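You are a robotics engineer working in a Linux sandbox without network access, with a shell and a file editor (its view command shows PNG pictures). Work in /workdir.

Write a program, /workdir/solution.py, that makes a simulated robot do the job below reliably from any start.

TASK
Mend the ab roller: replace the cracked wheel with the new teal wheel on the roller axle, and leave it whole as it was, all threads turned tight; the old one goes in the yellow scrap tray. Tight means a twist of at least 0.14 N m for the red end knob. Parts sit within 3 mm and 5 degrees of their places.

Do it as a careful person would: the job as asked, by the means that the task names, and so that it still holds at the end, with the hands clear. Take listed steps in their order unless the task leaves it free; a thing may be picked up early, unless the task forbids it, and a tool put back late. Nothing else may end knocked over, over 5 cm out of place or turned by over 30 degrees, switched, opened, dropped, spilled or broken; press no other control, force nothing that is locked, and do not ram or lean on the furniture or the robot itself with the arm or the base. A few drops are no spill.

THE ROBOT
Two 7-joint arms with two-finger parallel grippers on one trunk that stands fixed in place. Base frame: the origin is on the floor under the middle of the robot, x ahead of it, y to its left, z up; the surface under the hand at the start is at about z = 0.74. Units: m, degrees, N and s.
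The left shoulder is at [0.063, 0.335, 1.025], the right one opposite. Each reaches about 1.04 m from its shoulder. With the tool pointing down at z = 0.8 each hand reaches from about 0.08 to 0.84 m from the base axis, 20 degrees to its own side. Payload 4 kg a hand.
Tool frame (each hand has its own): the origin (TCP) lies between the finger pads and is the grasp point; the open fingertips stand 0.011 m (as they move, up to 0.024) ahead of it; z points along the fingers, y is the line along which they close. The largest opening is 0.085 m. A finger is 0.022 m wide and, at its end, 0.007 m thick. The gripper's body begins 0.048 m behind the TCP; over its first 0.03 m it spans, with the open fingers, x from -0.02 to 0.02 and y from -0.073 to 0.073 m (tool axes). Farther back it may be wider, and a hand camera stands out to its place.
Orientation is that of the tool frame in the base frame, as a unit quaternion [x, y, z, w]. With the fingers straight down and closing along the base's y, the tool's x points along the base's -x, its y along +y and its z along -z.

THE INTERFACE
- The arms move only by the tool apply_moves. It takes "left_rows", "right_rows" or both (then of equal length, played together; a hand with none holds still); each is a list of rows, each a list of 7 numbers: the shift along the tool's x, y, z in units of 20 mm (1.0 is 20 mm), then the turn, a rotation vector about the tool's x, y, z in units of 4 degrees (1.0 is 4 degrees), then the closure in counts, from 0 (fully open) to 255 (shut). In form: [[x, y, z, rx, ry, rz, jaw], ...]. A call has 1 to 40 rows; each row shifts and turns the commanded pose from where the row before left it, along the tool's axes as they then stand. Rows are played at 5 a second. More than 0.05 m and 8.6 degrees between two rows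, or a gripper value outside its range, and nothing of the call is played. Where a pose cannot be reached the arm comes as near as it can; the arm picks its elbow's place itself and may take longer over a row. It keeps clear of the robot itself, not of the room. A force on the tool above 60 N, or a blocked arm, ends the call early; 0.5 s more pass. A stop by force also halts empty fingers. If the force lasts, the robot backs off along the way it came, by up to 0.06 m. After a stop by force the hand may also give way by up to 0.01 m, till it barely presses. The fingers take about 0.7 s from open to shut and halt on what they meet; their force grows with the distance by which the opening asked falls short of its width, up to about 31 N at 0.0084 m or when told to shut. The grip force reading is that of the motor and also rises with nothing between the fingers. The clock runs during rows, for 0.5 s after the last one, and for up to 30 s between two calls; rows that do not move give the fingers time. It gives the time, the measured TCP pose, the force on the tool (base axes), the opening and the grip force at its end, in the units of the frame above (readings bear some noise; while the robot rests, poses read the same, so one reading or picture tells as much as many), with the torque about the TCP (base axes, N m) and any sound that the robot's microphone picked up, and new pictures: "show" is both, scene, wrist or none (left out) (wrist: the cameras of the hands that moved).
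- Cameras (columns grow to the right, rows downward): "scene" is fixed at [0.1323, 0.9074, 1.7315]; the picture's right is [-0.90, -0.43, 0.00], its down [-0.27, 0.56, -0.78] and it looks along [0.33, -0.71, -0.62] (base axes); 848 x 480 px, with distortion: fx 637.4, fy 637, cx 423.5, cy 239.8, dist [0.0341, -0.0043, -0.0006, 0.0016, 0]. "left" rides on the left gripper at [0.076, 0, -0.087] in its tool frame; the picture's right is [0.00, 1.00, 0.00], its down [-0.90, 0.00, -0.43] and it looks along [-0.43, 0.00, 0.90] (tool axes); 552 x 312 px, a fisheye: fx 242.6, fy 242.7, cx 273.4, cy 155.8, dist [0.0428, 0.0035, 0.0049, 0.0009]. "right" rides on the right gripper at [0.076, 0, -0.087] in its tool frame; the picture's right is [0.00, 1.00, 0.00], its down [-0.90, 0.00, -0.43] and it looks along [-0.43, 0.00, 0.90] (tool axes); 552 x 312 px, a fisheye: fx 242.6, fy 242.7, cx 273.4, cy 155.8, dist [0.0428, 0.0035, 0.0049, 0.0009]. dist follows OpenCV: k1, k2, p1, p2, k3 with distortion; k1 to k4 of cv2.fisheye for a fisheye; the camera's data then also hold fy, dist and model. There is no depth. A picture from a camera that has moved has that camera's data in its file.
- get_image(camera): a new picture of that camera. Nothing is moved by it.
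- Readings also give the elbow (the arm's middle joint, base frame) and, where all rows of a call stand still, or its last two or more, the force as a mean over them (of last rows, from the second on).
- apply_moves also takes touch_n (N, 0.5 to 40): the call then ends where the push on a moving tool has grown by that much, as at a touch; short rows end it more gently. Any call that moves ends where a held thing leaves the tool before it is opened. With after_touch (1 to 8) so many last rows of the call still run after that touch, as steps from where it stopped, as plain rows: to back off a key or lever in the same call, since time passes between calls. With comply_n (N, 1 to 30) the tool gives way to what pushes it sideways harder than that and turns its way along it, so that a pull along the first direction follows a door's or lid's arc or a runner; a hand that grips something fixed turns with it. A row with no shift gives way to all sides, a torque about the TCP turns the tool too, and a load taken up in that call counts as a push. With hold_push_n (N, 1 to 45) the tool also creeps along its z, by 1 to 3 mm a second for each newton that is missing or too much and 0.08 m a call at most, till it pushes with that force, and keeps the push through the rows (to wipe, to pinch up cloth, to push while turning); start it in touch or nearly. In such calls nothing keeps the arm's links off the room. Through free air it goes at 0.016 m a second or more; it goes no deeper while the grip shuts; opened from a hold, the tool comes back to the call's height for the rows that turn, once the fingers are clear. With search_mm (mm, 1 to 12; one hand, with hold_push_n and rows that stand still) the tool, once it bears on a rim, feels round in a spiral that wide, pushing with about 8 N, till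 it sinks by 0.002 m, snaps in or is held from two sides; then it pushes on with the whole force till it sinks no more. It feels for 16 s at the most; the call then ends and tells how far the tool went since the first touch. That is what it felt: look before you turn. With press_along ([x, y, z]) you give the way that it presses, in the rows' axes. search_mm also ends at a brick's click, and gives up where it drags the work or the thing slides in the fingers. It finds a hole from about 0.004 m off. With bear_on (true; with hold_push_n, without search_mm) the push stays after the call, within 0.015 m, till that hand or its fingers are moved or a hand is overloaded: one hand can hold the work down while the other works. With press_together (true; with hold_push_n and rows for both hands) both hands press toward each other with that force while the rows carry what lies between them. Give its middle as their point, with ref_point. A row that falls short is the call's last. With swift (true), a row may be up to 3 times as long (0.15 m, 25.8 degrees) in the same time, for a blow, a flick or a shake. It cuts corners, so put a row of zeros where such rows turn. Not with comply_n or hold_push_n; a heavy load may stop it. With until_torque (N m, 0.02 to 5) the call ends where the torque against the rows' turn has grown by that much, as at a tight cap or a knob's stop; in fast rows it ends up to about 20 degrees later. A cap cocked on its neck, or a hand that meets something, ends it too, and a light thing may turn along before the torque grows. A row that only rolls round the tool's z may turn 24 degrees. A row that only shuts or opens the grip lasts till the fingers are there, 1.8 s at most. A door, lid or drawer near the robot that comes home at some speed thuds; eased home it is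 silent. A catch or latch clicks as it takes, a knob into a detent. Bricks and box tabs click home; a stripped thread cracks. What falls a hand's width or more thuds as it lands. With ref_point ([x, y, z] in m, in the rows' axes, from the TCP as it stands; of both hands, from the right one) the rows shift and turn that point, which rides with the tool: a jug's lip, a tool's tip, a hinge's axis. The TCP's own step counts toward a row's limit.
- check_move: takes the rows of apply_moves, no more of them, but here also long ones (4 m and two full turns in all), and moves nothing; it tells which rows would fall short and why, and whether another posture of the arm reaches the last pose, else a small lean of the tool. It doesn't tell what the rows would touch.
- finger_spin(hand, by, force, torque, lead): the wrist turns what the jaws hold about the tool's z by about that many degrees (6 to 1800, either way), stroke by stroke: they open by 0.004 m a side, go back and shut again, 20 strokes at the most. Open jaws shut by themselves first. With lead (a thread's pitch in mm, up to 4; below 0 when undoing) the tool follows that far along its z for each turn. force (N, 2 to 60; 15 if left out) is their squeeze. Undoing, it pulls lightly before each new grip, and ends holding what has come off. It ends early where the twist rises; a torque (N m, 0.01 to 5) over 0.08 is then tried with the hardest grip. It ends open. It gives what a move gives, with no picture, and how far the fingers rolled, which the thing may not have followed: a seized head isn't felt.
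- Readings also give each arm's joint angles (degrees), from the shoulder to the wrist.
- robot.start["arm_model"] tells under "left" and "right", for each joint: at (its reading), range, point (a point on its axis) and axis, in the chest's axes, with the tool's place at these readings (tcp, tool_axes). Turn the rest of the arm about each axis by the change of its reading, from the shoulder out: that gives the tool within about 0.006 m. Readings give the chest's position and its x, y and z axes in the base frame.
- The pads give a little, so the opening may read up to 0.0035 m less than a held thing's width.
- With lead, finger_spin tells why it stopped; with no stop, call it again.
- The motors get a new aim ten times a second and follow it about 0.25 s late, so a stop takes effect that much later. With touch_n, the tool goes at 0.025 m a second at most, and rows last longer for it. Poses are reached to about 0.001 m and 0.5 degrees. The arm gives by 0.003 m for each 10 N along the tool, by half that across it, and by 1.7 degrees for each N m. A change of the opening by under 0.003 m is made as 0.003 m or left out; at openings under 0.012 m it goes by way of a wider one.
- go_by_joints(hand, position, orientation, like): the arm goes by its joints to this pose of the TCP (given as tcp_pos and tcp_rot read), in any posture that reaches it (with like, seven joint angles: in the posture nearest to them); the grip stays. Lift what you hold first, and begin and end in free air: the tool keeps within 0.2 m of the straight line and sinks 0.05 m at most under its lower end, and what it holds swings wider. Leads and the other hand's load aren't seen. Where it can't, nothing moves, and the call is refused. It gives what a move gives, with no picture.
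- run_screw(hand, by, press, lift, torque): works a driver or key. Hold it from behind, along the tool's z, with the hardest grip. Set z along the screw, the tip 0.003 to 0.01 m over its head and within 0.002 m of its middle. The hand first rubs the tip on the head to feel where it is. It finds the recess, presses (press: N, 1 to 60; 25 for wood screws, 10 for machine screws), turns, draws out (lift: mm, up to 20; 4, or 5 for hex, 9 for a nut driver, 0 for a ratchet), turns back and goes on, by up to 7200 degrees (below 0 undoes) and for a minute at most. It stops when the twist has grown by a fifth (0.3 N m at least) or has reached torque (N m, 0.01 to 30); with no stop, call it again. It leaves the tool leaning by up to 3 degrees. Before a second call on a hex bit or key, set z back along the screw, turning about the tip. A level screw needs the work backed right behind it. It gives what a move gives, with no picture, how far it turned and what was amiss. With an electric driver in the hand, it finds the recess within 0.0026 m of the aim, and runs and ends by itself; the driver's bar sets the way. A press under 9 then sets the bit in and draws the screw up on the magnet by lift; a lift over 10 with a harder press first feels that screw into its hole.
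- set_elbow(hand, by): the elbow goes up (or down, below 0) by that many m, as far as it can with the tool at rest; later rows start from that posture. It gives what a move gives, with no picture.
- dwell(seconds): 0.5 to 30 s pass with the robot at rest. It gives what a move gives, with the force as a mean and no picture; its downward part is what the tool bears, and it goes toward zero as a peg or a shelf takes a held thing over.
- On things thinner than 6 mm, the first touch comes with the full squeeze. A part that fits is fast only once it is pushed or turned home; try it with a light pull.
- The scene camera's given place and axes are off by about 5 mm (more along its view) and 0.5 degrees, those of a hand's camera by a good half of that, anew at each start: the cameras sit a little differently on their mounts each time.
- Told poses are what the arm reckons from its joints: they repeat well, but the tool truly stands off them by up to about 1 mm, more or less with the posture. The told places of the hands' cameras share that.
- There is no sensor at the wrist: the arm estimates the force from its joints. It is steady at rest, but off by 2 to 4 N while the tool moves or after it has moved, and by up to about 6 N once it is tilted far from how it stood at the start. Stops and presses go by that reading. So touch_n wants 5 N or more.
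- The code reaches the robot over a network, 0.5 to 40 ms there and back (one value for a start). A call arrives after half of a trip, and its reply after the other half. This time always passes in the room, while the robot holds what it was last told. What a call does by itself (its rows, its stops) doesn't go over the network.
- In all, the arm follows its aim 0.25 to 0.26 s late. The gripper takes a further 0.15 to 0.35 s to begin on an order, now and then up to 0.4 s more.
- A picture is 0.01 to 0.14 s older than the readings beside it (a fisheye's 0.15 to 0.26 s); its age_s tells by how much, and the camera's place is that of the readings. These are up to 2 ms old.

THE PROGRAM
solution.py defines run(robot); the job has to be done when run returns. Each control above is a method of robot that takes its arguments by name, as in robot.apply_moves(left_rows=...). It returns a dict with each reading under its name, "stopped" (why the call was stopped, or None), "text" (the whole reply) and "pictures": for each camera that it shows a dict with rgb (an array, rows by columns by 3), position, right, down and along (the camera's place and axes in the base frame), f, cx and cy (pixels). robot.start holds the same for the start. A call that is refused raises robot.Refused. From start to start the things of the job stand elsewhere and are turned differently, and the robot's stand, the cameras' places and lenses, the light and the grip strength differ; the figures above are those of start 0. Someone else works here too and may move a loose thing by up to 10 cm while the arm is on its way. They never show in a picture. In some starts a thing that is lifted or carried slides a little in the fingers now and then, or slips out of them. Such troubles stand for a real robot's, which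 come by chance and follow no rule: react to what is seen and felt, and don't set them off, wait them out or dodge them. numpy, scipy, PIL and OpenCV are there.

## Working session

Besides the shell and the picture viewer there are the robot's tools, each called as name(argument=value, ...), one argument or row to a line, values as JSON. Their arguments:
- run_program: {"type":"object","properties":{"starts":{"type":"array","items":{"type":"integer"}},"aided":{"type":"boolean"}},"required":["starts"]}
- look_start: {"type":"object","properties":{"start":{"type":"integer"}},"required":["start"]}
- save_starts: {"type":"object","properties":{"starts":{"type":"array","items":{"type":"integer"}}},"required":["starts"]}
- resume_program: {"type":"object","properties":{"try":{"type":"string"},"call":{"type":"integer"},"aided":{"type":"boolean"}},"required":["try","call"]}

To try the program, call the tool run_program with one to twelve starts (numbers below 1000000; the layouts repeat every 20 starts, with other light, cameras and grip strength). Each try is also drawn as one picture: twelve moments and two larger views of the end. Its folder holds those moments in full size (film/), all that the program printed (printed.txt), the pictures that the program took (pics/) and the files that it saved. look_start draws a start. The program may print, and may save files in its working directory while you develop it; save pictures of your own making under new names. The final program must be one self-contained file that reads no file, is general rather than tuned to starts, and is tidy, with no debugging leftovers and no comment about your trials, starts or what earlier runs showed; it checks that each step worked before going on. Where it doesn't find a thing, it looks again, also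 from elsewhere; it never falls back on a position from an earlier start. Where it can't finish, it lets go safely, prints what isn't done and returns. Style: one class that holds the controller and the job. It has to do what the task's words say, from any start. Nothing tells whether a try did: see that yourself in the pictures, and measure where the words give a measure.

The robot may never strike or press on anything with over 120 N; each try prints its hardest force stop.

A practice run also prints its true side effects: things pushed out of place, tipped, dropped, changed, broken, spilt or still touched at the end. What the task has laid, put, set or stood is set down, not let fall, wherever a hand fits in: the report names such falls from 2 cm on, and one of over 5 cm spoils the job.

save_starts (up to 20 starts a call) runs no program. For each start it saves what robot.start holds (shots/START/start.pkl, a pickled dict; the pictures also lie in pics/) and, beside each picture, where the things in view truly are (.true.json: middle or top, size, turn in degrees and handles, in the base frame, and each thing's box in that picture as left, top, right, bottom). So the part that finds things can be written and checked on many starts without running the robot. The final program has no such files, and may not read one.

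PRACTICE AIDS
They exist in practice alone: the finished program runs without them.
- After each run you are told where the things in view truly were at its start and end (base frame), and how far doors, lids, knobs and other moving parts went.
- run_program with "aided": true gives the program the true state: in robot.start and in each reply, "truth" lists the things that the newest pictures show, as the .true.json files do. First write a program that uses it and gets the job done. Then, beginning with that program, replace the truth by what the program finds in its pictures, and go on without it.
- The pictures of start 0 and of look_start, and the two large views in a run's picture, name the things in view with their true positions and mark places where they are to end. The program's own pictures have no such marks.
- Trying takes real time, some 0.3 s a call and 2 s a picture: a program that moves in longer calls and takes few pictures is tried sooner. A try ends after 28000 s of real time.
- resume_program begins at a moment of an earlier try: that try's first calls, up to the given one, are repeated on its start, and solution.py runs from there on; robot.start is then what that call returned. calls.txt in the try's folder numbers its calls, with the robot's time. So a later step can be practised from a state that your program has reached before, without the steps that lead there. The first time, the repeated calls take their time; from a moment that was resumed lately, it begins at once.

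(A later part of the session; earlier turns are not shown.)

View /tmp/m.png

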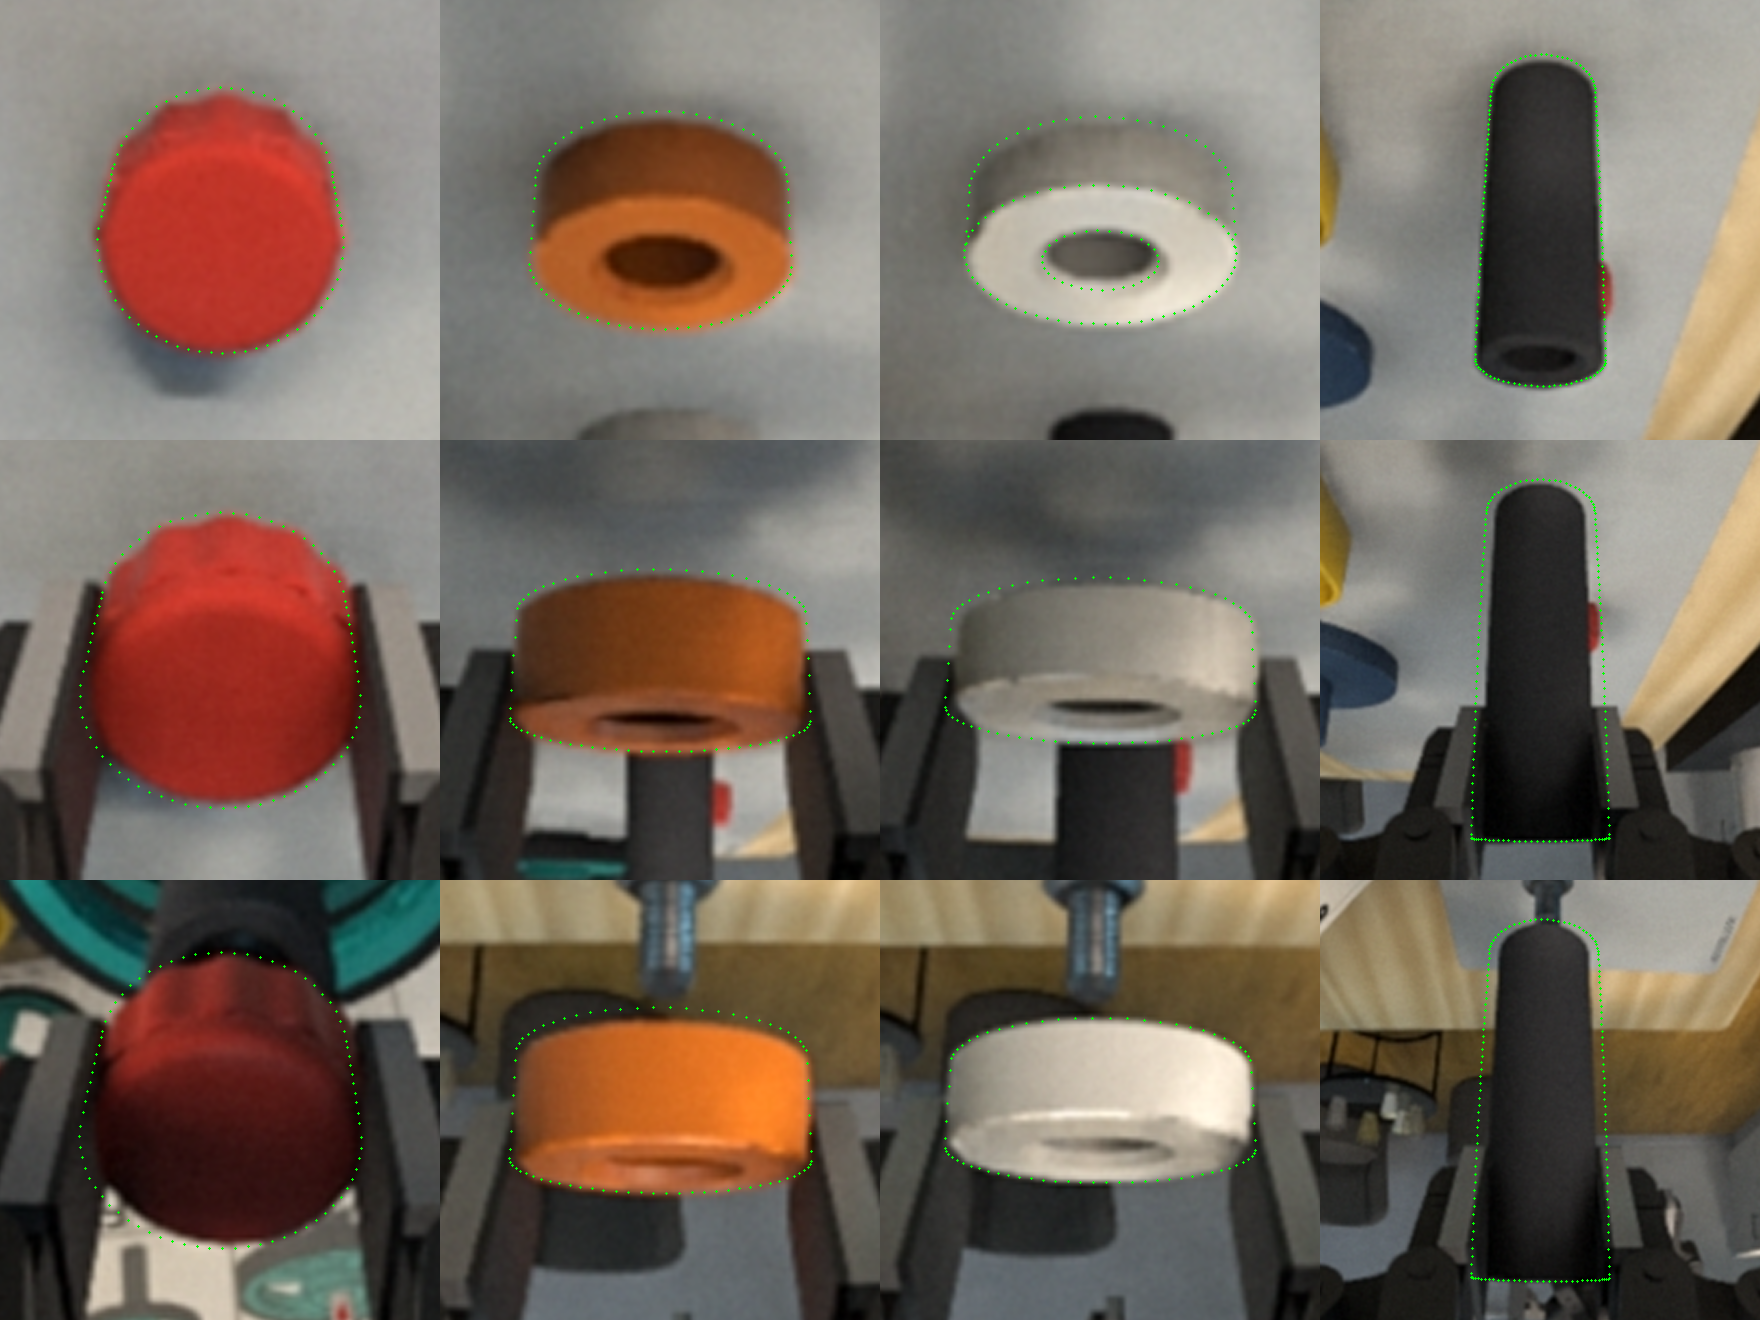

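```bash
cd /workdir && ls && wc -l dev/*.py
```

```text
dev
pics
runs
shots
solution.py
start0
   60 dev/base.py
   41 dev/cam.py
   58 dev/d1.py
   20 dev/e1.py
   24 dev/e2.py
   33 dev/e3.py
   32 dev/e4.py
   40 dev/e5.py
   24 dev/e6.py
   30 dev/e7.py
   26 dev/kin.py
  372 dev/m1.py
   17 dev/mont.py
   12 dev/ov.py
   18 dev/t1.py
   26 dev/t2.py
   39 dev/v1.py
  113 dev/vis.py
  985 total
```

```bash
cd /workdir && cat dev/m1.py
```

```text
from collections import namedtuple
import cv2
import numpy as np
from scipy.spatial.transform import Rotation

UP = np.array([0.0, 0.0, 1.0])
BOARD = 0.748
STUD_TOP = 1.034
TRAY_FLOOR = 0.752
TRAVEL = 1.085
LEAD = 0.00125
TILT = 42.0
HEADING = {'left': -90.0, 'right': 90.0}
SHOULDER = {'left': np.array([0.06, 0.33, 1.025]), 'right': np.array([0.06, -0.33, 1.025])}
Part = namedtuple('Part', 'name hand width radius height seat pinch spot')
KNOB = Part('red end knob', 'right', 0.033, 0.017, 0.018, 1.024, 0.0, (-0.16, -0.06))
GRIP = Part('black grip', 'right', 0.030, 0.015, 0.085, 0.938, 0.052, (-0.15, -0.16))
COLLAR = Part('white collar', 'right', 0.042, 0.021, 0.012, 0.926, 0.002, (-0.15, -0.26))
WHEEL = Part('upper teal wheel', 'left', 0.044, 0.075, 0.034, 0.892, 0.024, (-0.07, 0.20))
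SPACER = Part('orange spacer', 'right', 0.038, 0.019, 0.014, 0.878, 0.002, (-0.15, -0.36))
CRACKED = Part('cracked wheel', 'right', 0.044, 0.075, 0.034, 0.844, 0.024, None)
NEW = Part('new teal wheel', 'left', 0.044, 0.075, 0.034, 0.844, 0.024, (0.035, 0.33))


class Mender:
    def __init__(self, robot):
        self.robot = robot
        self.state = dict(robot.start)
        self.jaw = {'left': 0, 'right': 0}
        self.place = {}
        self.aim = {hand: self.pose(hand) for hand in self.jaw}
        self.axle = None

    @staticmethod
    def ahead(heading):
        return np.array([np.cos(np.radians(heading)), np.sin(np.radians(heading)), 0.0])

    def frame(self, heading, tilt=0.0):
        f, a = self.ahead(heading), np.radians(tilt)
        z, x = f * np.sin(a) - UP * np.cos(a), -f * np.cos(a) - UP * np.sin(a)
        return np.column_stack([x, np.cross(z, x), z])

    def plumb(self, hand, pos, heading, reach=0.731):
        out = pos - SHOULDER[hand]
        side = np.cross(out, UP) / np.hypot(out[0], out[1])
        for lean in np.arange(0, 30, 0.25):
            rot = Rotation.from_rotvec(side * np.radians(lean)).as_matrix() @ self.frame(heading)
            if np.linalg.norm(out - 0.3094 * rot[:, 2]) < reach:
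                break
        return rot

    def pose(self, hand):
        return np.array(self.state[hand + '_tcp_pos']), Rotation.from_quat(self.state[hand + '_tcp_rot']).as_matrix()

    def call(self, name, **args):
        reply = getattr(self.robot, name)(**args)
        self.state.update(reply)
        return reply['stopped']

    def play(self, hand, rows, **options):
        rows = [[float(v) for v in row] + [self.jaw[hand]] for row in rows]
        for i in range(0, len(rows), 40):
            pos, rot = self.aim[hand]
            for row in rows[i:i + 40]:
                pos, rot = pos + 0.02 * rot @ row[:3], rot @ Rotation.from_rotvec(np.radians(row[3:6]) * 4).as_matrix()
            stopped = self.call('apply_moves', **{hand + '_rows': rows[i:i + 40]}, **options)
            true_pos, true_rot = self.pose(hand)
            off = Rotation.from_matrix(rot.T @ true_rot).as_rotvec()
            gain = 1 if stopped or np.linalg.norm(true_pos - pos) > 0.004 or np.linalg.norm(off) > 0.03 else 0.35
            self.aim[hand] = pos + gain * (true_pos - pos), rot @ Rotation.from_rotvec(gain * off).as_matrix()
            if stopped:
                return stopped

    def move(self, hand, pos, rot=None, step=0.04, **options):
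        p0, r0 = self.aim[hand]
        turn = Rotation.from_matrix(r0.T @ (r0 if rot is None else rot)).as_rotvec()
        n = int(max(np.linalg.norm(pos - p0) / step, np.degrees(np.linalg.norm(turn)) / 8)) + 1
        rows = [[*Rotation.from_rotvec(-turn * i / n).apply(r0.T @ (pos - p0)) / (0.02 * n), *np.degrees(turn) / (4 * n)]
                for i in range(n)]
        return self.play(hand, rows, **options)

    def settle(self, hand, pos, rot, step=0.04):
        self.move(hand, pos, rot, step)
        for _ in range(2):
            if np.linalg.norm(self.pose(hand)[0] - pos) > 0.0006:
                self.move(hand, pos, rot)

    def feel(self, hand, pos, rot=None, force=6):
        return self.move(hand, pos, rot, step=0.005, touch_n=force)

    def roll(self, hand, angle):
        n = int(abs(angle) / 23.9) + 1
        return self.play(hand, [[0, 0, 0, 0, 0, angle / (4 * n)]] * n)

    def fingers(self, hand, width):
        self.jaw[hand] = int(np.clip(round((0.0853 - width) / 0.000335), 0, 255))
        self.play(hand, [[0] * 6])
        return self.state[hand + '_width']

    def travel(self, hand, pos, rot):
        here, turned = self.pose(hand)
        if here[2] < TRAVEL - 0.01:
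            self.move(hand, np.r_[here[:2], TRAVEL], turned)
        self.move(hand, np.r_[pos[:2], max(pos[2], TRAVEL)], rot)
        if pos[2] < TRAVEL:
            self.move(hand, pos, rot)

    def rest(self, hand):
        self.travel(hand, self.axle - 0.22 * self.ahead(HEADING[hand]) + [-0.04, 0, TRAVEL], self.frame(HEADING[hand], TILT))

    def by_joints(self, hand, pos, rot, like):
        self.call('go_by_joints', hand=hand, position=[float(v) for v in pos],
                  orientation=[float(v) for v in Rotation.from_matrix(rot).as_quat()], like=like)
        self.aim[hand] = self.pose(hand)

    def look(self, hand, tag=None):
        self.call('dwell', seconds=0.5)
        return self.robot.get_image(camera=hand)['pictures'][hand]

    def grasp(self, part, foot, rot):
        tip = np.sqrt(0.0571 ** 2 - (part.width / 2 - 0.005) ** 2) - 0.032
        return foot + part.pinch * UP - rot @ [0.011, 0, tip]

    def survey(self):
        self.move('right', np.array([0.45, -0.14, 1.16]), self.frame(0))
        self.move('left', np.array([0.45, 0.16, 1.16]), self.frame(0))
        self.look('right', 'survey'); self.look('left', 'survey')
        self.axle = self.true(KNOB) * [1, 1, 0]
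        self.place[NEW] = self.true(NEW)
        self.tray = self.true('scrap')

    def calibrate(self, hand):
        sign = 1 if hand == 'left' else -1
        pos = self.axle + [-0.02, 0.02 * sign, 1.10]
        self.move(hand, pos, self.plumb(hand, pos, 0, 0.71))
        self.look(hand, 'cal')
        for _ in range(2):
            self.roll(hand, -135 * sign)
            self.look(hand, 'cal')
        rot = self.frame(HEADING[hand], TILT)
        self.move(hand, self.axle - 0.07 * self.ahead(HEADING[hand]) + TRAVEL * UP, rot)
        self.look(hand, 'cal')
        self.move(hand, self.axle - 0.07 * self.ahead(HEADING[hand]) + 0.97 * UP, rot)
        self.look(hand, 'cal')
        self.rest(hand)
        self.look(hand, 'rest')

    def pick(self, part):
        hand = part.hand
        self.jaw[hand] = 60
        for _ in range(4):
            if part is KNOB:
                rot = self.frame(90); target = self.place[part] + 0.0255 * UP; hover = target + 0.05 * UP
            else:
                rot = self.frame(HEADING[hand], TILT)
                target = self.grasp(part, self.place[part], rot)
                hover = target + 0.065 * UP - 0.035 * self.ahead(HEADING[hand])
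            self.travel(hand, hover, rot)
            self.look(hand, 'hover ' + part.name)
            foot = self.true(part)
            moved = np.linalg.norm(foot - self.place[part])
            target = target + foot - self.place[part]
            self.place[part] = foot
            if moved < 0.012:
                break
            print('MOVED', part.name, moved)
        self.settle(hand, target + 0.014 * UP, rot)
        self.look(hand, 'near ' + part.name)
        if np.linalg.norm(self.true(part) - self.place[part]) < 0.004:
            self.feel(hand, target, rot)
        self.look(hand, 'before ' + part.name)
        self.peek()
        if np.linalg.norm(self.true(part) - self.place[part]) > 0.004:
            print('MOVED LATE', part.name, self.true(part) - self.place[part])
            self.move(hand, self.pose(hand)[0] + 0.15 * UP)
            self.look(hand, 'search ' + part.name)
            self.place[part] = self.true(part)
            return self.pick(part)
        self.fingers(hand, 0)
        self.move(hand, target + 0.02 * UP, rot, step=0.01)
        self.look(hand, 'lifted ' + part.name)
        self.offset = self.pose(hand)[0] - self.true(part)

    def take_off(self, part):
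        hand = part.hand
        self.jaw[hand] = 60
        rot = self.frame(HEADING[hand], TILT)
        target = self.grasp(part, self.axle + part.seat * UP, rot)
        self.travel(hand, target + 0.06 * UP - 0.06 * self.ahead(HEADING[hand]), rot)
        self.look(hand, 'onaxle ' + part.name)
        self.settle(hand, target + 0.012 * UP, rot, step=0.02)
        self.feel(hand, target, rot)
        self.fingers(hand, 0)
        self.look(hand, 'gripped ' + part.name)
        self.offset = target - self.axle - part.seat * UP
        rise = STUD_TOP + 0.012 - part.seat
        for share in (0.5, 1):
            self.move(hand, target + share * rise * UP, rot, step=0.005, touch_n=12)
        self.look(hand, 'off ' + part.name)

    def set_down(self, part, foot, low=False):
        hand = part.hand
        rot = self.frame(90) if part is KNOB else self.pose(hand)[1]
        target = foot + self.offset
        if not low:
            self.move(hand, np.r_[target[:2], self.pose(hand)[0][2]], rot)
        self.move(hand, target + 0.015 * UP, rot)
        self.look(hand, 'lowered ' + part.name)
        self.feel(hand, target - 0.008 * UP, rot)
        self.fingers(hand, 0.065)
        self.place[part] = foot
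        self.move(hand, target + 0.065 * UP - (0 if part is KNOB else 0.035) * self.ahead(HEADING[hand]), rot)
        self.look(hand, 'parked ' + part.name)

    def park(self, part, low=False):
        self.set_down(part, self.axle + [*part.spot, BOARD], low)

    def put_on(self, part):
        hand = part.hand
        rot = self.frame(HEADING[hand], TILT)
        here = self.pose(hand)[0]
        self.move(hand, np.r_[here[:2], STUD_TOP + 0.012 + self.offset[2]], rot)
        self.settle(hand, self.axle + self.offset + (STUD_TOP + 0.012) * UP, rot)
        self.look(hand, 'above ' + part.name)
        self.look('left' if hand == 'right' else 'right', 'watch ' + part.name)
        self.offset = self.pose(hand)[0] - self.true(part)
        base = self.axle + self.offset
        for a, b in [(0, 0), (2, 0), (-2, 0), (0, 2), (0, -2), (4, 0), (-4, 0), (2, 2), (-2, 2), (2, -2), (-2, -2)]:
            aim = base + np.array([b, a, 0]) / 1000
            if a or b:
                self.settle(hand, aim + (self.pose(hand)[0][2] - aim[2] + 0.006) * UP, rot)
            if not self.feel(hand, aim + 1.0 * UP, rot):
                break
            print('RETRY', part.name, self.pose(hand)[0][2] - self.offset[2])
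        self.feel(hand, aim + (part.seat + 0.01) * UP, rot, 10)
        self.feel(hand, aim + (part.seat - 0.008) * UP, rot)
        self.fingers(hand, 0.065)
        self.move(hand, aim + (part.seat + 0.06) * UP - 0.06 * self.ahead(HEADING[hand]), rot, step=0.02)
        self.look(hand, 'seated ' + part.name)

    def hold_axle(self):
        rot = self.frame(-75 + 180, -85)
        target = self.axle + 0.817 * UP - 0.010 * rot[:, 2]
        back = target - 0.11 * rot[:, 2]
        self.move('left', self.axle + [-0.04, 0.2, 1.17], self.frame(-90, TILT))
        self.by_joints('left', np.r_[back[:2], 1.17], rot, [-18, 20, -15, 110, 90, -75, -45])
        self.jaw['left'] = 90
        self.move('left', back + 0.01 * UP, rot)
        self.look('left', 'hold')
        self.settle('left', target - 0.095 * rot[:, 2], rot)
        self.feel('left', target, rot, 8)
        self.fingers('left', 0)

    def release_axle(self):
        self.fingers('left', 0.055)
        pos, rot = self.pose('left')
        back = pos - 0.11 * rot[:, 2]
        self.move('left', back, rot, step=0.02)
        self.move('left', np.r_[back[:2], 1.17], rot)
        self.by_joints('left', self.axle + [-0.04, 0.2, 1.17], self.frame(-90, TILT), self.posture)
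        self.rest('left')

    def twist(self):
        return self.state['right_wrist_torque'][2], self.state['left_wrist_torque'][2]

    def stroke(self, angle):
        n = int(abs(angle) / 47.9) + 1
        half = [[0, 0, 0, 0, 0, angle / (8 * n)]] * n
        return self.play('right', half + [[0, 0, angle / 360 * LEAD / 0.02, 0, 0, 0]] + half)

    def unscrew(self):
        hand = 'right'
        pos = self.axle + 1.046 * UP
        self.jaw[hand] = 100
        self.move(hand, pos + 0.04 * UP, self.plumb(hand, pos + 0.04 * UP, 70))
        self.look(hand, 'overknob')
        for k in range(12):
            rot = self.plumb(hand, pos + 0.002 * UP, 70)
            self.settle(hand, pos, rot, step=0.01)
            if k == 0: self.look(hand, 'atknob')
            self.fingers(hand, 0)
            self.stroke(-280)
            pos = pos + 280 / 360 * LEAD * UP
            if k >= 5:
                high = pos + 0.012 * UP
                if not self.move(hand, high, self.plumb(hand, high, 350), step=0.003, touch_n=7):
                    break
                self.move(hand, pos, self.plumb(hand, pos, 350))
            self.fingers(hand, 0.046)
            self.roll(hand, 280)
        self.undone = 280 * k
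        self.look(hand, 'off red end knob')
        high = pos + 0.03 * UP
        self.move(hand, high, self.plumb(hand, high, 350))
        self.roll(hand, 260)
        self.offset = self.pose(hand)[0] - self.true(KNOB)

    def screw_on(self):
        hand = 'right'
        here = self.pose(hand)[0]
        self.move(hand, np.r_[here[:2], 1.08], self.frame(90))
        self.roll(hand, -260)
        high = self.axle + 1.08 * UP
        self.move(hand, high, self.plumb(hand, high, 350))
        self.hold_axle()
        self.fingers('left', 0.030 - 0.0088 * min(1, 22 / self.state['left_gripper_force']))
        high = self.axle + (STUD_TOP + 0.008 + self.offset[2]) * UP
        self.settle(hand, high, self.plumb(hand, high, 350), step=0.01)
        self.look(hand, 'above red end knob')
        self.offset = self.pose(hand)[0] - self.true(KNOB)
        pos = self.axle + self.offset + 1.031 * UP
        rot = self.plumb(hand, pos, 350)
        self.settle(hand, pos + 0.008 * UP, self.plumb(hand, pos + 0.008 * UP, 350))
        self.feel(hand, pos - 0.006 * UP, rot, 7)
        self.look(hand, 'entered')
        pos = self.axle + (1.031 + self.offset[2]) * UP
        done = 0
        while done < 3200:
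            fast = done + 280 <= self.undone - 150
            base = self.twist()
            turned = 0
            while turned < 279:
                step = 280 if fast else 35
                self.stroke(step); turned += step; done += step
                now = self.twist()
                print('TW', done, base, now)
                if not fast and (now[0] - base[0] - now[1] + base[1]) / 2 > 0.2:
                    for _ in range(2):
                        self.stroke(10); now = self.twist(); print('TW+', now)
                    self.look(hand, 'tight')
                    self.fingers(hand, 0.046)
                    print('TIGHT', done, now, self.twist())
                    self.move(hand, pos + 0.04 * UP, self.plumb(hand, pos + 0.04 * UP, 350 - turned))
                    if 350 - turned > 200: self.roll(hand, 350 - turned - 90)
                    return
            pos = pos - 280 / 360 * LEAD * UP
            self.fingers(hand, 0.046)
            self.roll(hand, -280)
            self.settle(hand, pos, self.plumb(hand, pos + 0.002 * UP, 350))
            self.fingers(hand, 0)

    def mend(self):
        self.survey()
        self.move('right', np.array([0.42, -0.3, 1.16]), self.frame(0))
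        self.calibrate('left')
        self.posture = self.state['left_joint angles']
        self.calibrate('right')
        self.pick(NEW)
        self.park(NEW, low=True)
        self.rest('left')
        self.hold_axle()
        self.unscrew()
        self.park(KNOB)
        self.rest('right')
        self.release_axle()
        for part in (GRIP, COLLAR, WHEEL, SPACER):
            self.take_off(part)
            self.park(part)
            if part is not GRIP and part is not SPACER: self.rest(part.hand)
        self.take_off(CRACKED)
        self.look('left', 'tray')
        self.set_down(CRACKED, self.true('scrap'))
        self.rest('right')
        for part in (NEW, SPACER, WHEEL, COLLAR, GRIP):
            self.pick(part)
            self.put_on(part)
            if part is not COLLAR and part is not GRIP: self.rest(part.hand)
        self.pick(KNOB)
        self.screw_on()
        self.rest('right')
        self.release_axle()
        self.look('left', 'end'); self.look('right', 'end')
```

```bash
cd /workdir && cat dev/vis.py dev/d1.py dev/t1.py dev/t2.py dev/ov.py
```

```text
from collections import namedtuple
import cv2
import numpy as np
from scipy.spatial.transform import Rotation
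UP = np.array([0.0, 0.0, 1.0]); BOARD = 0.748
Look = namedtuple('Look', 'form radius height tint gap')
View = namedtuple('View', 'hand rgb eye axes lens')
TEAL = Look('ring', 0.0671, 0.0263, (-1, 0.7, 0.3), 0.5)
LK = dict(teal=TEAL, cracked=TEAL._replace(gap=0.2), red=Look('drum', 0.0165, 0.018, (1, -0.7, -0.3), 0.6), orange=Look('drum', 0.019, 0.014, (1, -0.4, -0.6), 0.6),
          white=Look('washer', 0.021, 0.012, (0.2, 0.3, 0.5), 0.2), black=Look('drum', 0.015, 0.085, (-0.4, -0.4, -0.2), 0.5), stand=Look('drum', 0.065, 0.012, (-1, 0, 0.6), 0.3))
def unit(v): return v / np.linalg.norm(v, axis=-1, keepdims=True)
class V:
    def __init__(s): s.mount = {'left': np.zeros(6), 'right': np.zeros(6)}
    def view(self, hand, picture):
        rgb = cv2.GaussianBlur(picture['rgb'].astype(np.float32), (0, 0), 0.7)
        axes = np.array([picture[k] for k in ('right', 'down', 'along')])
        lens = (picture['f'], picture['fy'], picture['cx'], picture['cy'], *picture['dist'])
        return View(hand, rgb, np.array(picture['position']), axes, lens)
    def to_camera(self, view, foot, axis, mount=None):
        mount = self.mount[view.hand] if mount is None else mount
        turn = Rotation.from_rotvec(mount[3:]).as_matrix()
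        return ((foot - view.eye) @ view.axes.T - mount[:3]) @ turn, axis @ view.axes.T @ turn
    @staticmethod
    def colours(view, points):
        fx, fy, cx, cy, *k = view.lens
        off = np.hypot(points[..., 0], points[..., 1]) + 1e-9
        angle = np.arctan2(off, points[..., 2])
        scale = angle * np.polyval([*k[::-1], 1], angle ** 2) / off
        u, v = cx + fx * scale * points[..., 0], cy + fy * scale * points[..., 1]
        inside = (u > 1) & (u < view.rgb.shape[1] - 2) & (v > 1) & (v < view.rgb.shape[0] - 2) & (angle < 1.03)
        u, v = (np.where(inside, w, 0).astype(np.float32).reshape(len(w), -1) for w in (u, v))
        return cv2.remap(view.rgb, u, v, cv2.INTER_LINEAR).reshape(points.shape), inside
    @staticmethod
    def outline(look, foot, axis, n):
        foot, axis = foot[..., None, :], axis[..., None, :]
        above = -(foot * axis).sum(-1, keepdims=True)
        near = -foot - above * axis
        limb = np.minimum(look.radius / np.linalg.norm(near, axis=-1, keepdims=True), 1)
        near = unit(near); side = np.cross(axis, near)
        phi = (np.arange(n)[:, None] + 0.5) * 2 * np.pi / n
        out = np.cos(phi) * near + np.sin(phi) * side
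        front, along = np.cos(phi) > limb, np.cross(axis, out)
        top = foot + look.height * axis
        edges = []
        if look.form == 'ring':
            edges.append((top + look.radius * out, along, out, front | True))
        else:
            edges.append((top + look.radius * out, along, np.where(above > look.height, out, axis), (front != (above > look.height)) | (look.form == 'washer') & (above > look.height + 0.03)))
            edges.append((foot + look.radius * out, along, np.where(above < 0, out, -axis), front != (above < 0)))
            m = int(n * look.height / look.radius / 8) + 1
            for sign in (1, -1):
                flank = limb * near + sign * np.sqrt(1 - limb ** 2) * side
                points = foot + look.radius * flank + (np.arange(m)[:, None] + 0.5) / m * look.height * axis
                edges.append((points, axis + 0 * points, flank + 0 * points, points[..., :1] < 9))
            if look.form == 'washer':
                edges.append(((top + 0.009 * out)[..., ::2, :], along[..., ::2, :], -out[..., ::2, :], (front | True)[..., ::2, :] & (above > look.height + 0.03)))
        points, tangents, outward, seen = (np.concatenate(v, -2) for v in zip(*edges))
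        normals = unit(np.cross(points, tangents))
        return points, normals * np.sign((normals * outward).sum(-1, keepdims=True)), seen[..., 0]
    def fit(self, look, views, pose, start, spread, spans=(8, 5, 3, 2.5)):
        x = start = np.array(start, float)
        for span in spans:
            steps = np.arange(-span - 1, span + 1.01, 0.25)
            rows, wanted, count = [], [], 0
            for view in views:
                def shape(x): return self.outline(look, *self.to_camera(view, *pose(x)), 96)
                points, normals, seen = shape(x)
                pixel = np.linalg.norm(points, axis=1, keepdims=True) / view.lens[0]
                rgb, inside = self.colours(view, points[:, None] + steps[:, None] * (pixel * normals)[:, None])
                tint = rgb @ look.tint / (rgb.mean((1, 2))[:, None] + 15)
                fall = tint[:, :-8] - tint[:, 8:]
                best = fall.argmax(1)
                seen = seen & inside.all(1); count += seen.sum()
                good = seen & (fall.max(1) > 0.06) & (best > 0) & (best < fall.shape[1] - 1)
                slope = [((shape(x + 1e-5 * e)[0] - points) * normals / pixel).sum(1) / 1e-5 for e in np.eye(len(x))]
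                rows.append(np.transpose(slope)[good]); wanted.append(steps[4:-4][best][good])
            s_ = [len(w) for w in wanted]
            rows, wanted = np.concatenate(rows), np.concatenate(wanted)
            miss, stiff = np.zeros(len(wanted)), np.diag(1 / np.square(spread))
            for _ in range(8):
                weight = 1 / (1 + (miss / 0.7) ** 2) / 4
                step = np.linalg.solve(rows.T * weight @ rows + stiff, rows.T @ (weight * wanted) + stiff @ (start - x))
                miss = rows @ step - wanted
            x = x + step
        self.dbg = [round(float(np.median(abs(m))), 2) for m in np.split(miss, np.cumsum(s_)[:-1]) if len(m)]
        return x, (abs(miss) < 1).sum() / max(count, 1)
    def score(self, look, view, feet, axes):
        scores = []
        for i in range(0, len(feet), 4000):
            points, normals, seen = self.outline(look, *self.to_camera(view, feet[i:i + 4000], axes[i:i + 4000]), 24)
            (inner, a), (outer, b) = (self.colours(view, points + k * normals) for k in (-0.003, 0.003))
            contrast = (inner - outer) @ look.tint / ((inner + outer).mean(-1) / 2 + 15)
            scores.append((np.tanh(contrast / look.gap) * (seen & a & b)).sum(1) / seen.sum(1))
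        return np.concatenate(scores)
    def locate(self, look, view, near, reach):
        ticks = np.arange(-reach, reach + 0.001, 0.003)
        feet = near + np.stack(np.meshgrid(ticks, ticks, [0]), -1).reshape(-1, 3)
        scores = self.score(look, view, feet, np.tile(UP, (len(feet), 1)))
        foot = feet[scores.argmax()]
        x, share = self.fit(look, [view], lambda x: (foot + [*x, 0], UP), [0, 0], [0.01, 0.01], (5, 3, 2.5))
        foot = foot + [*x, 0]
        self.alt = scores[np.linalg.norm(feet - foot, axis=1) > 0.025].max(initial=0)
        return foot, self.score(look, view, foot[None], UP[None])[0], share
    def in_hand(self, look, view, foot, pinch, side):
        ahead = np.cross(side, UP)
        def pose(x):
            axis = np.cos(x[3]) * UP + np.sin(x[3]) * ahead
            return foot + x[0] * ahead + x[1] * side + (x[2] + pinch) * UP - pinch * axis, axis
        grid = np.stack(np.meshgrid(np.arange(-6, 7, 2), [0], np.arange(-12, 5, 2), [-100, -50, 0, 50, 100]), -1).reshape(-1, 4) / 1000
        scores = self.score(look, view, *map(np.array, zip(*map(pose, grid))))
        best = grid[np.argmax(scores - 2 * np.abs(grid[:, 0]) - 0.3 * np.abs(grid[:, 3]))]
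        x, share = self.fit(look, [view], lambda x: pose(x + best), np.zeros(4), [0.005, 0.002, 0.005, 0.05])
        return x + best, scores.max(), share

import pickle, traceback
_log = open('log.txt', 'w')
def print(*a):
    _log.write(' '.join(str(v) for v in a)+'\n'); _log.flush()
def r_(v, k=1): return np.round(np.asarray(v, float), k).tolist()
class Dev(Mender):
    def __init__(s, robot):
        super().__init__(robot); s.T = {}; s.n = 0; s.note(robot.start.get('truth'))
    def note(s, truth):
        teal = [t for t in truth or [] if t['name'] == 'teal wheel']
        for t in truth or []:
            if t['name'] != 'teal wheel': s.T[t['name']] = t
        for t in teal:
            names = [NEW.name, WHEEL.name]
            if all(n in s.T for n in names):
                if len(teal) == 2:
                    d = lambda t, n: np.linalg.norm(np.array(t['centre'])-s.T[n]['centre'])
                    if d(teal[0], names[0])+d(teal[1], names[1]) > d(teal[0], names[1])+d(teal[1], names[0]): names.reverse()
                    s.T[names[0]], s.T[names[1]] = teal; break
                cur = getattr(s, 'cur', None)
                near = min(names, key=lambda n: np.linalg.norm(np.array(t['centre'])-s.T[n]['centre']))
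                if cur in names and np.linalg.norm(np.array(t['centre'])-s.T[near]['centre']) > .003: near = cur
                s.T[near] = t
            else: s.T[names[t['centre'][2] > .85]] = t
    def true(s, part):
        if isinstance(part, str): return np.array(s.T[part]['top'])
        return np.array(s.T[part.name]['centre'])-part.height/2*UP
    def look(s, hand, tag=None):
        s.call('dwell', seconds=0.5)
        rep = s.robot.get_image(camera=hand); p = rep['pictures'][hand]
        name = tag.split(' ', 1)[1] if ' ' in tag else KNOB.name if tag in ('stroke', 'entered', 'tight', 'atknob') else None
        s.cur = name; s.note(rep.get('truth')); s.n += 1
        pos, rot = s.pose(hand)
        pickle.dump({'pic': p, 'tag': tag, 'hand': hand, 'pose': (pos, rot), 'width': s.state[hand+'_width'], 'truth': rep.get('truth'), 'T': s.T}, open('%03d_%s.pkl' % (s.n, tag.replace(' ', '_')), 'wb'))
        t = s.T.get(name)
        print('LOOK', s.n, s.state['t'], tag, 'w', s.state[hand+'_width'], *((t['centre'], 'tilt', t['tilt'], 'yaw', t['yaw'], 'intool', r_(rot.T@(t['centre']-pos)*1e3)) if t else ()), 'axle', *[s.T.get('roller axle', {}).get(k) for k in ('centre', 'yaw')])
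        if t and tag.split()[0] in ('lifted', 'off', 'above', 'lowered'):
            part = [q for q in (KNOB, GRIP, COLLAR, WHEEL, SPACER, CRACKED, NEW) if q.name == name][0]
            if s.state[hand+'_width'] < 0.015 or np.linalg.norm(t['centre']-pos) > 0.08:
                print('LOST', name); s.call('dwell', seconds=2); s.peek(); s.look('left', 'lost '+name); s.look('right', 'lost '+name); s.look('right', 'lost '+name); raise RuntimeError('lost')
        return p
    def peek(s): s.note(s.robot.get_image(camera='scene').get('truth'))
    def move(s, hand, pos, rot=None, step=0.04, **o):
        st = super().move(hand, pos, rot, step, **o); q, Q = s.pose(hand)
        print('  go', hand[0], r_(pos, 4), 'err', r_((q-pos)*1e3), r_(np.degrees(Rotation.from_matrix(Q.T@(Q if rot is None else rot)).magnitude())), 'F', s.state[hand+'_ft_force'], 'J', r_(s.state[hand+'_joint angles'], 0), 'STOP '+st[:150] if st else '')
        return st
    def call(s, name, **a):
        st = super().call(name, **a)
        extra = {k: v for k, v in s.state.items() if 'sound' in k or 'heard' in k or 'micro' in k}
        for k in extra: s.state.pop(k)
        if extra or (st and 'touch_n' not in a): print('  !!', s.state['t'], name, st, extra)
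        return st
    def fingers(s, hand, width):
        w = super().fingers(hand, width); print('  jaw', hand[0], width, w, s.state[hand+'_gripper_force'], s.state[hand+'_ft_force']); return w
def run(robot):
    try: Dev(robot).mend()
    except Exception: print(traceback.format_exc())
import sys; sys.path.insert(0,'/workdir/dev')
from vis import *
import pickle, glob, time
RUNS=sorted(glob.glob('/workdir/runs/01[01]_start*'))
def load(run,pat): return [pickle.load(open(f,'rb')) for f in sorted(glob.glob(run+'/'+pat))]
def calib(v,run,hand,free=False,sel=None):
    D=[d for d in load(run,'*_cal.pkl')+load(run,'*_rest.pkl')+load(run,'*_survey.pkl') if d['hand']==hand]
    if sel: D=[D[i] for i in sel]
    A=np.array(D[0]['T']['roller axle']['centre'])*[1,1,0]
    views=[v.view(hand,d['pic']) for d in D]
    x,q=v.fit(TEAL,views,lambda x:(A+[x[6],x[7],.892+x[8]],UP,x[:6]),np.zeros(9),[.003,.003,.005,.006,.006,.006,.01,.01,.01 if free else .0003],spans=(12,8,5,3,2.5))
    v.mount[hand]=x[:6]; return x,q
if __name__=='__main__':
  for free in (0,1):
    for run in RUNS[:(14 if not free else 5)]:
        for hand in ('left','right'):
            v=V(); t=time.time(); x,q=calib(v,run,hand,free)
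            print(run[-7:],hand[0],np.round(x[:3]*1e3,1),np.round(np.degrees(x[3:6]),2),np.round(x[6:]*1e3,1),round(q,2),v.dbg,round(time.time()-t,1))
import sys; sys.path.insert(0,'/workdir/dev')
from t1 import *
import collections
KEY={'new teal wheel':('teal',.034,.024,.044),'upper teal wheel':('teal',.034,.024,.044),'cracked wheel':('cracked',.034,.024,.044),'red end knob':('red',.018,0.009,.033),'orange spacer':('orange',.014,.002,.038),'white collar':('white',.012,.002,.042),'black grip':('black',.085,.052,.03)}
S=collections.defaultdict(list)
tags=sys.argv[1].split(',')
for run in RUNS:
    v=V(); off={h:calib(v,run,h)[0][6:8] for h in ('left','right')}
    for tag in tags:
      for d in load(run,f'*_{tag}_*.pkl'):
        name=d['tag'].split(' ',1)[1]; k,h,pinch,w=KEY[name]; t=d['T'][name]; foot=np.array(t['centre'])-h/2*UP; view=v.view(d['hand'],d['pic']); pos,rot=d['pose']
        if tag in('hover','near','before','parked','search','onaxle'):
            if tag!='onaxle': foot[2]=.752 if k=='cracked' else .748
            f,sc,sh=v.locate(LK[k],view,foot+[.011,-.023,0],.12)
            e=(f-foot)[:2]*1e3; S[tag,name].append([*e,sc,v.alt,sh])
            if abs(e).max()>4: print('BAD',run[-7:],tag,name,np.round(e,1),round(sc,2),round(sh,2))
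        else:
            if d['width']<.02: continue
            if k=='red': nom=pos-UP*.0245
            else: nom=pos+rot@[.011,0,np.sqrt(.0571**2-(w/2-.005)**2)-.032]-pinch*UP
            x,sc,sh=v.in_hand(LK[k],view,nom,pinch,rot[:,1]); ah=np.cross(rot[:,1],UP)
            c=nom+x[0]*ah+x[1]*rot[:,1]+(x[2]+pinch)*UP+(h/2-pinch)*(UP+x[3]*ah); e=c-t['centre']
            S[tag,name].append([x[0]*1e3,x[1]*1e3,e@ah*1e3,e[2]*1e3,np.degrees(x[3]),sc,sh])
            if abs(e).max()>.004 or abs(x[3])>.06: print('BAD',run[-7:],tag,name,np.round(S[tag,name][-1],2),t['tilt'])
for k in sorted(S):
    a=np.array(S[k]); print(k,len(a),'med',np.round(np.median(a,0),2),'sd',np.round(a.std(0),2),'min',np.round(a.min(0)[-3:],2),'max',np.round(a.max(0)[-2],2))
import sys; sys.path.insert(0,'/workdir/dev')
import numpy as np, cv2
def overlay(v, look, view, rgb, foot, axis, sc=4, pad=18, size=(440,440)):
    pts,nn,seen=v.outline(look,*v.to_camera(view,foot,axis),64); pts=pts[seen]
    fx,fy,cx,cy,*k=view.lens; off=np.hypot(pts[:,0],pts[:,1]); a=np.arctan2(off,pts[:,2]); s=a*np.polyval([*k[::-1],1],a*a)/off
    uv=np.c_[cx+fx*s*pts[:,0],cy+fy*s*pts[:,1]]; c=(uv.min(0)+uv.max(0))/2; sc=min(size)/(np.ptp(uv,axis=0).max()+2*pad)
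    M=np.array([[sc,0,size[0]/2-sc*c[0]],[0,sc,size[1]/2-sc*c[1]]]); im=cv2.warpAffine(rgb,M,size,flags=cv2.INTER_CUBIC)
    for p in uv: cv2.circle(im,tuple(int(round(t)) for t in M@[*p,1]),1,(0,255,0),-1)
    return im
def sheet(ims,cols,f='/tmp/m.png'):
    ims=ims+[ims[0]*0]*(-len(ims)%cols)
    cv2.imwrite(f,np.vstack([np.hstack(ims[i:i+cols]) for i in range(0,len(ims),cols)])[...,::-1])
```

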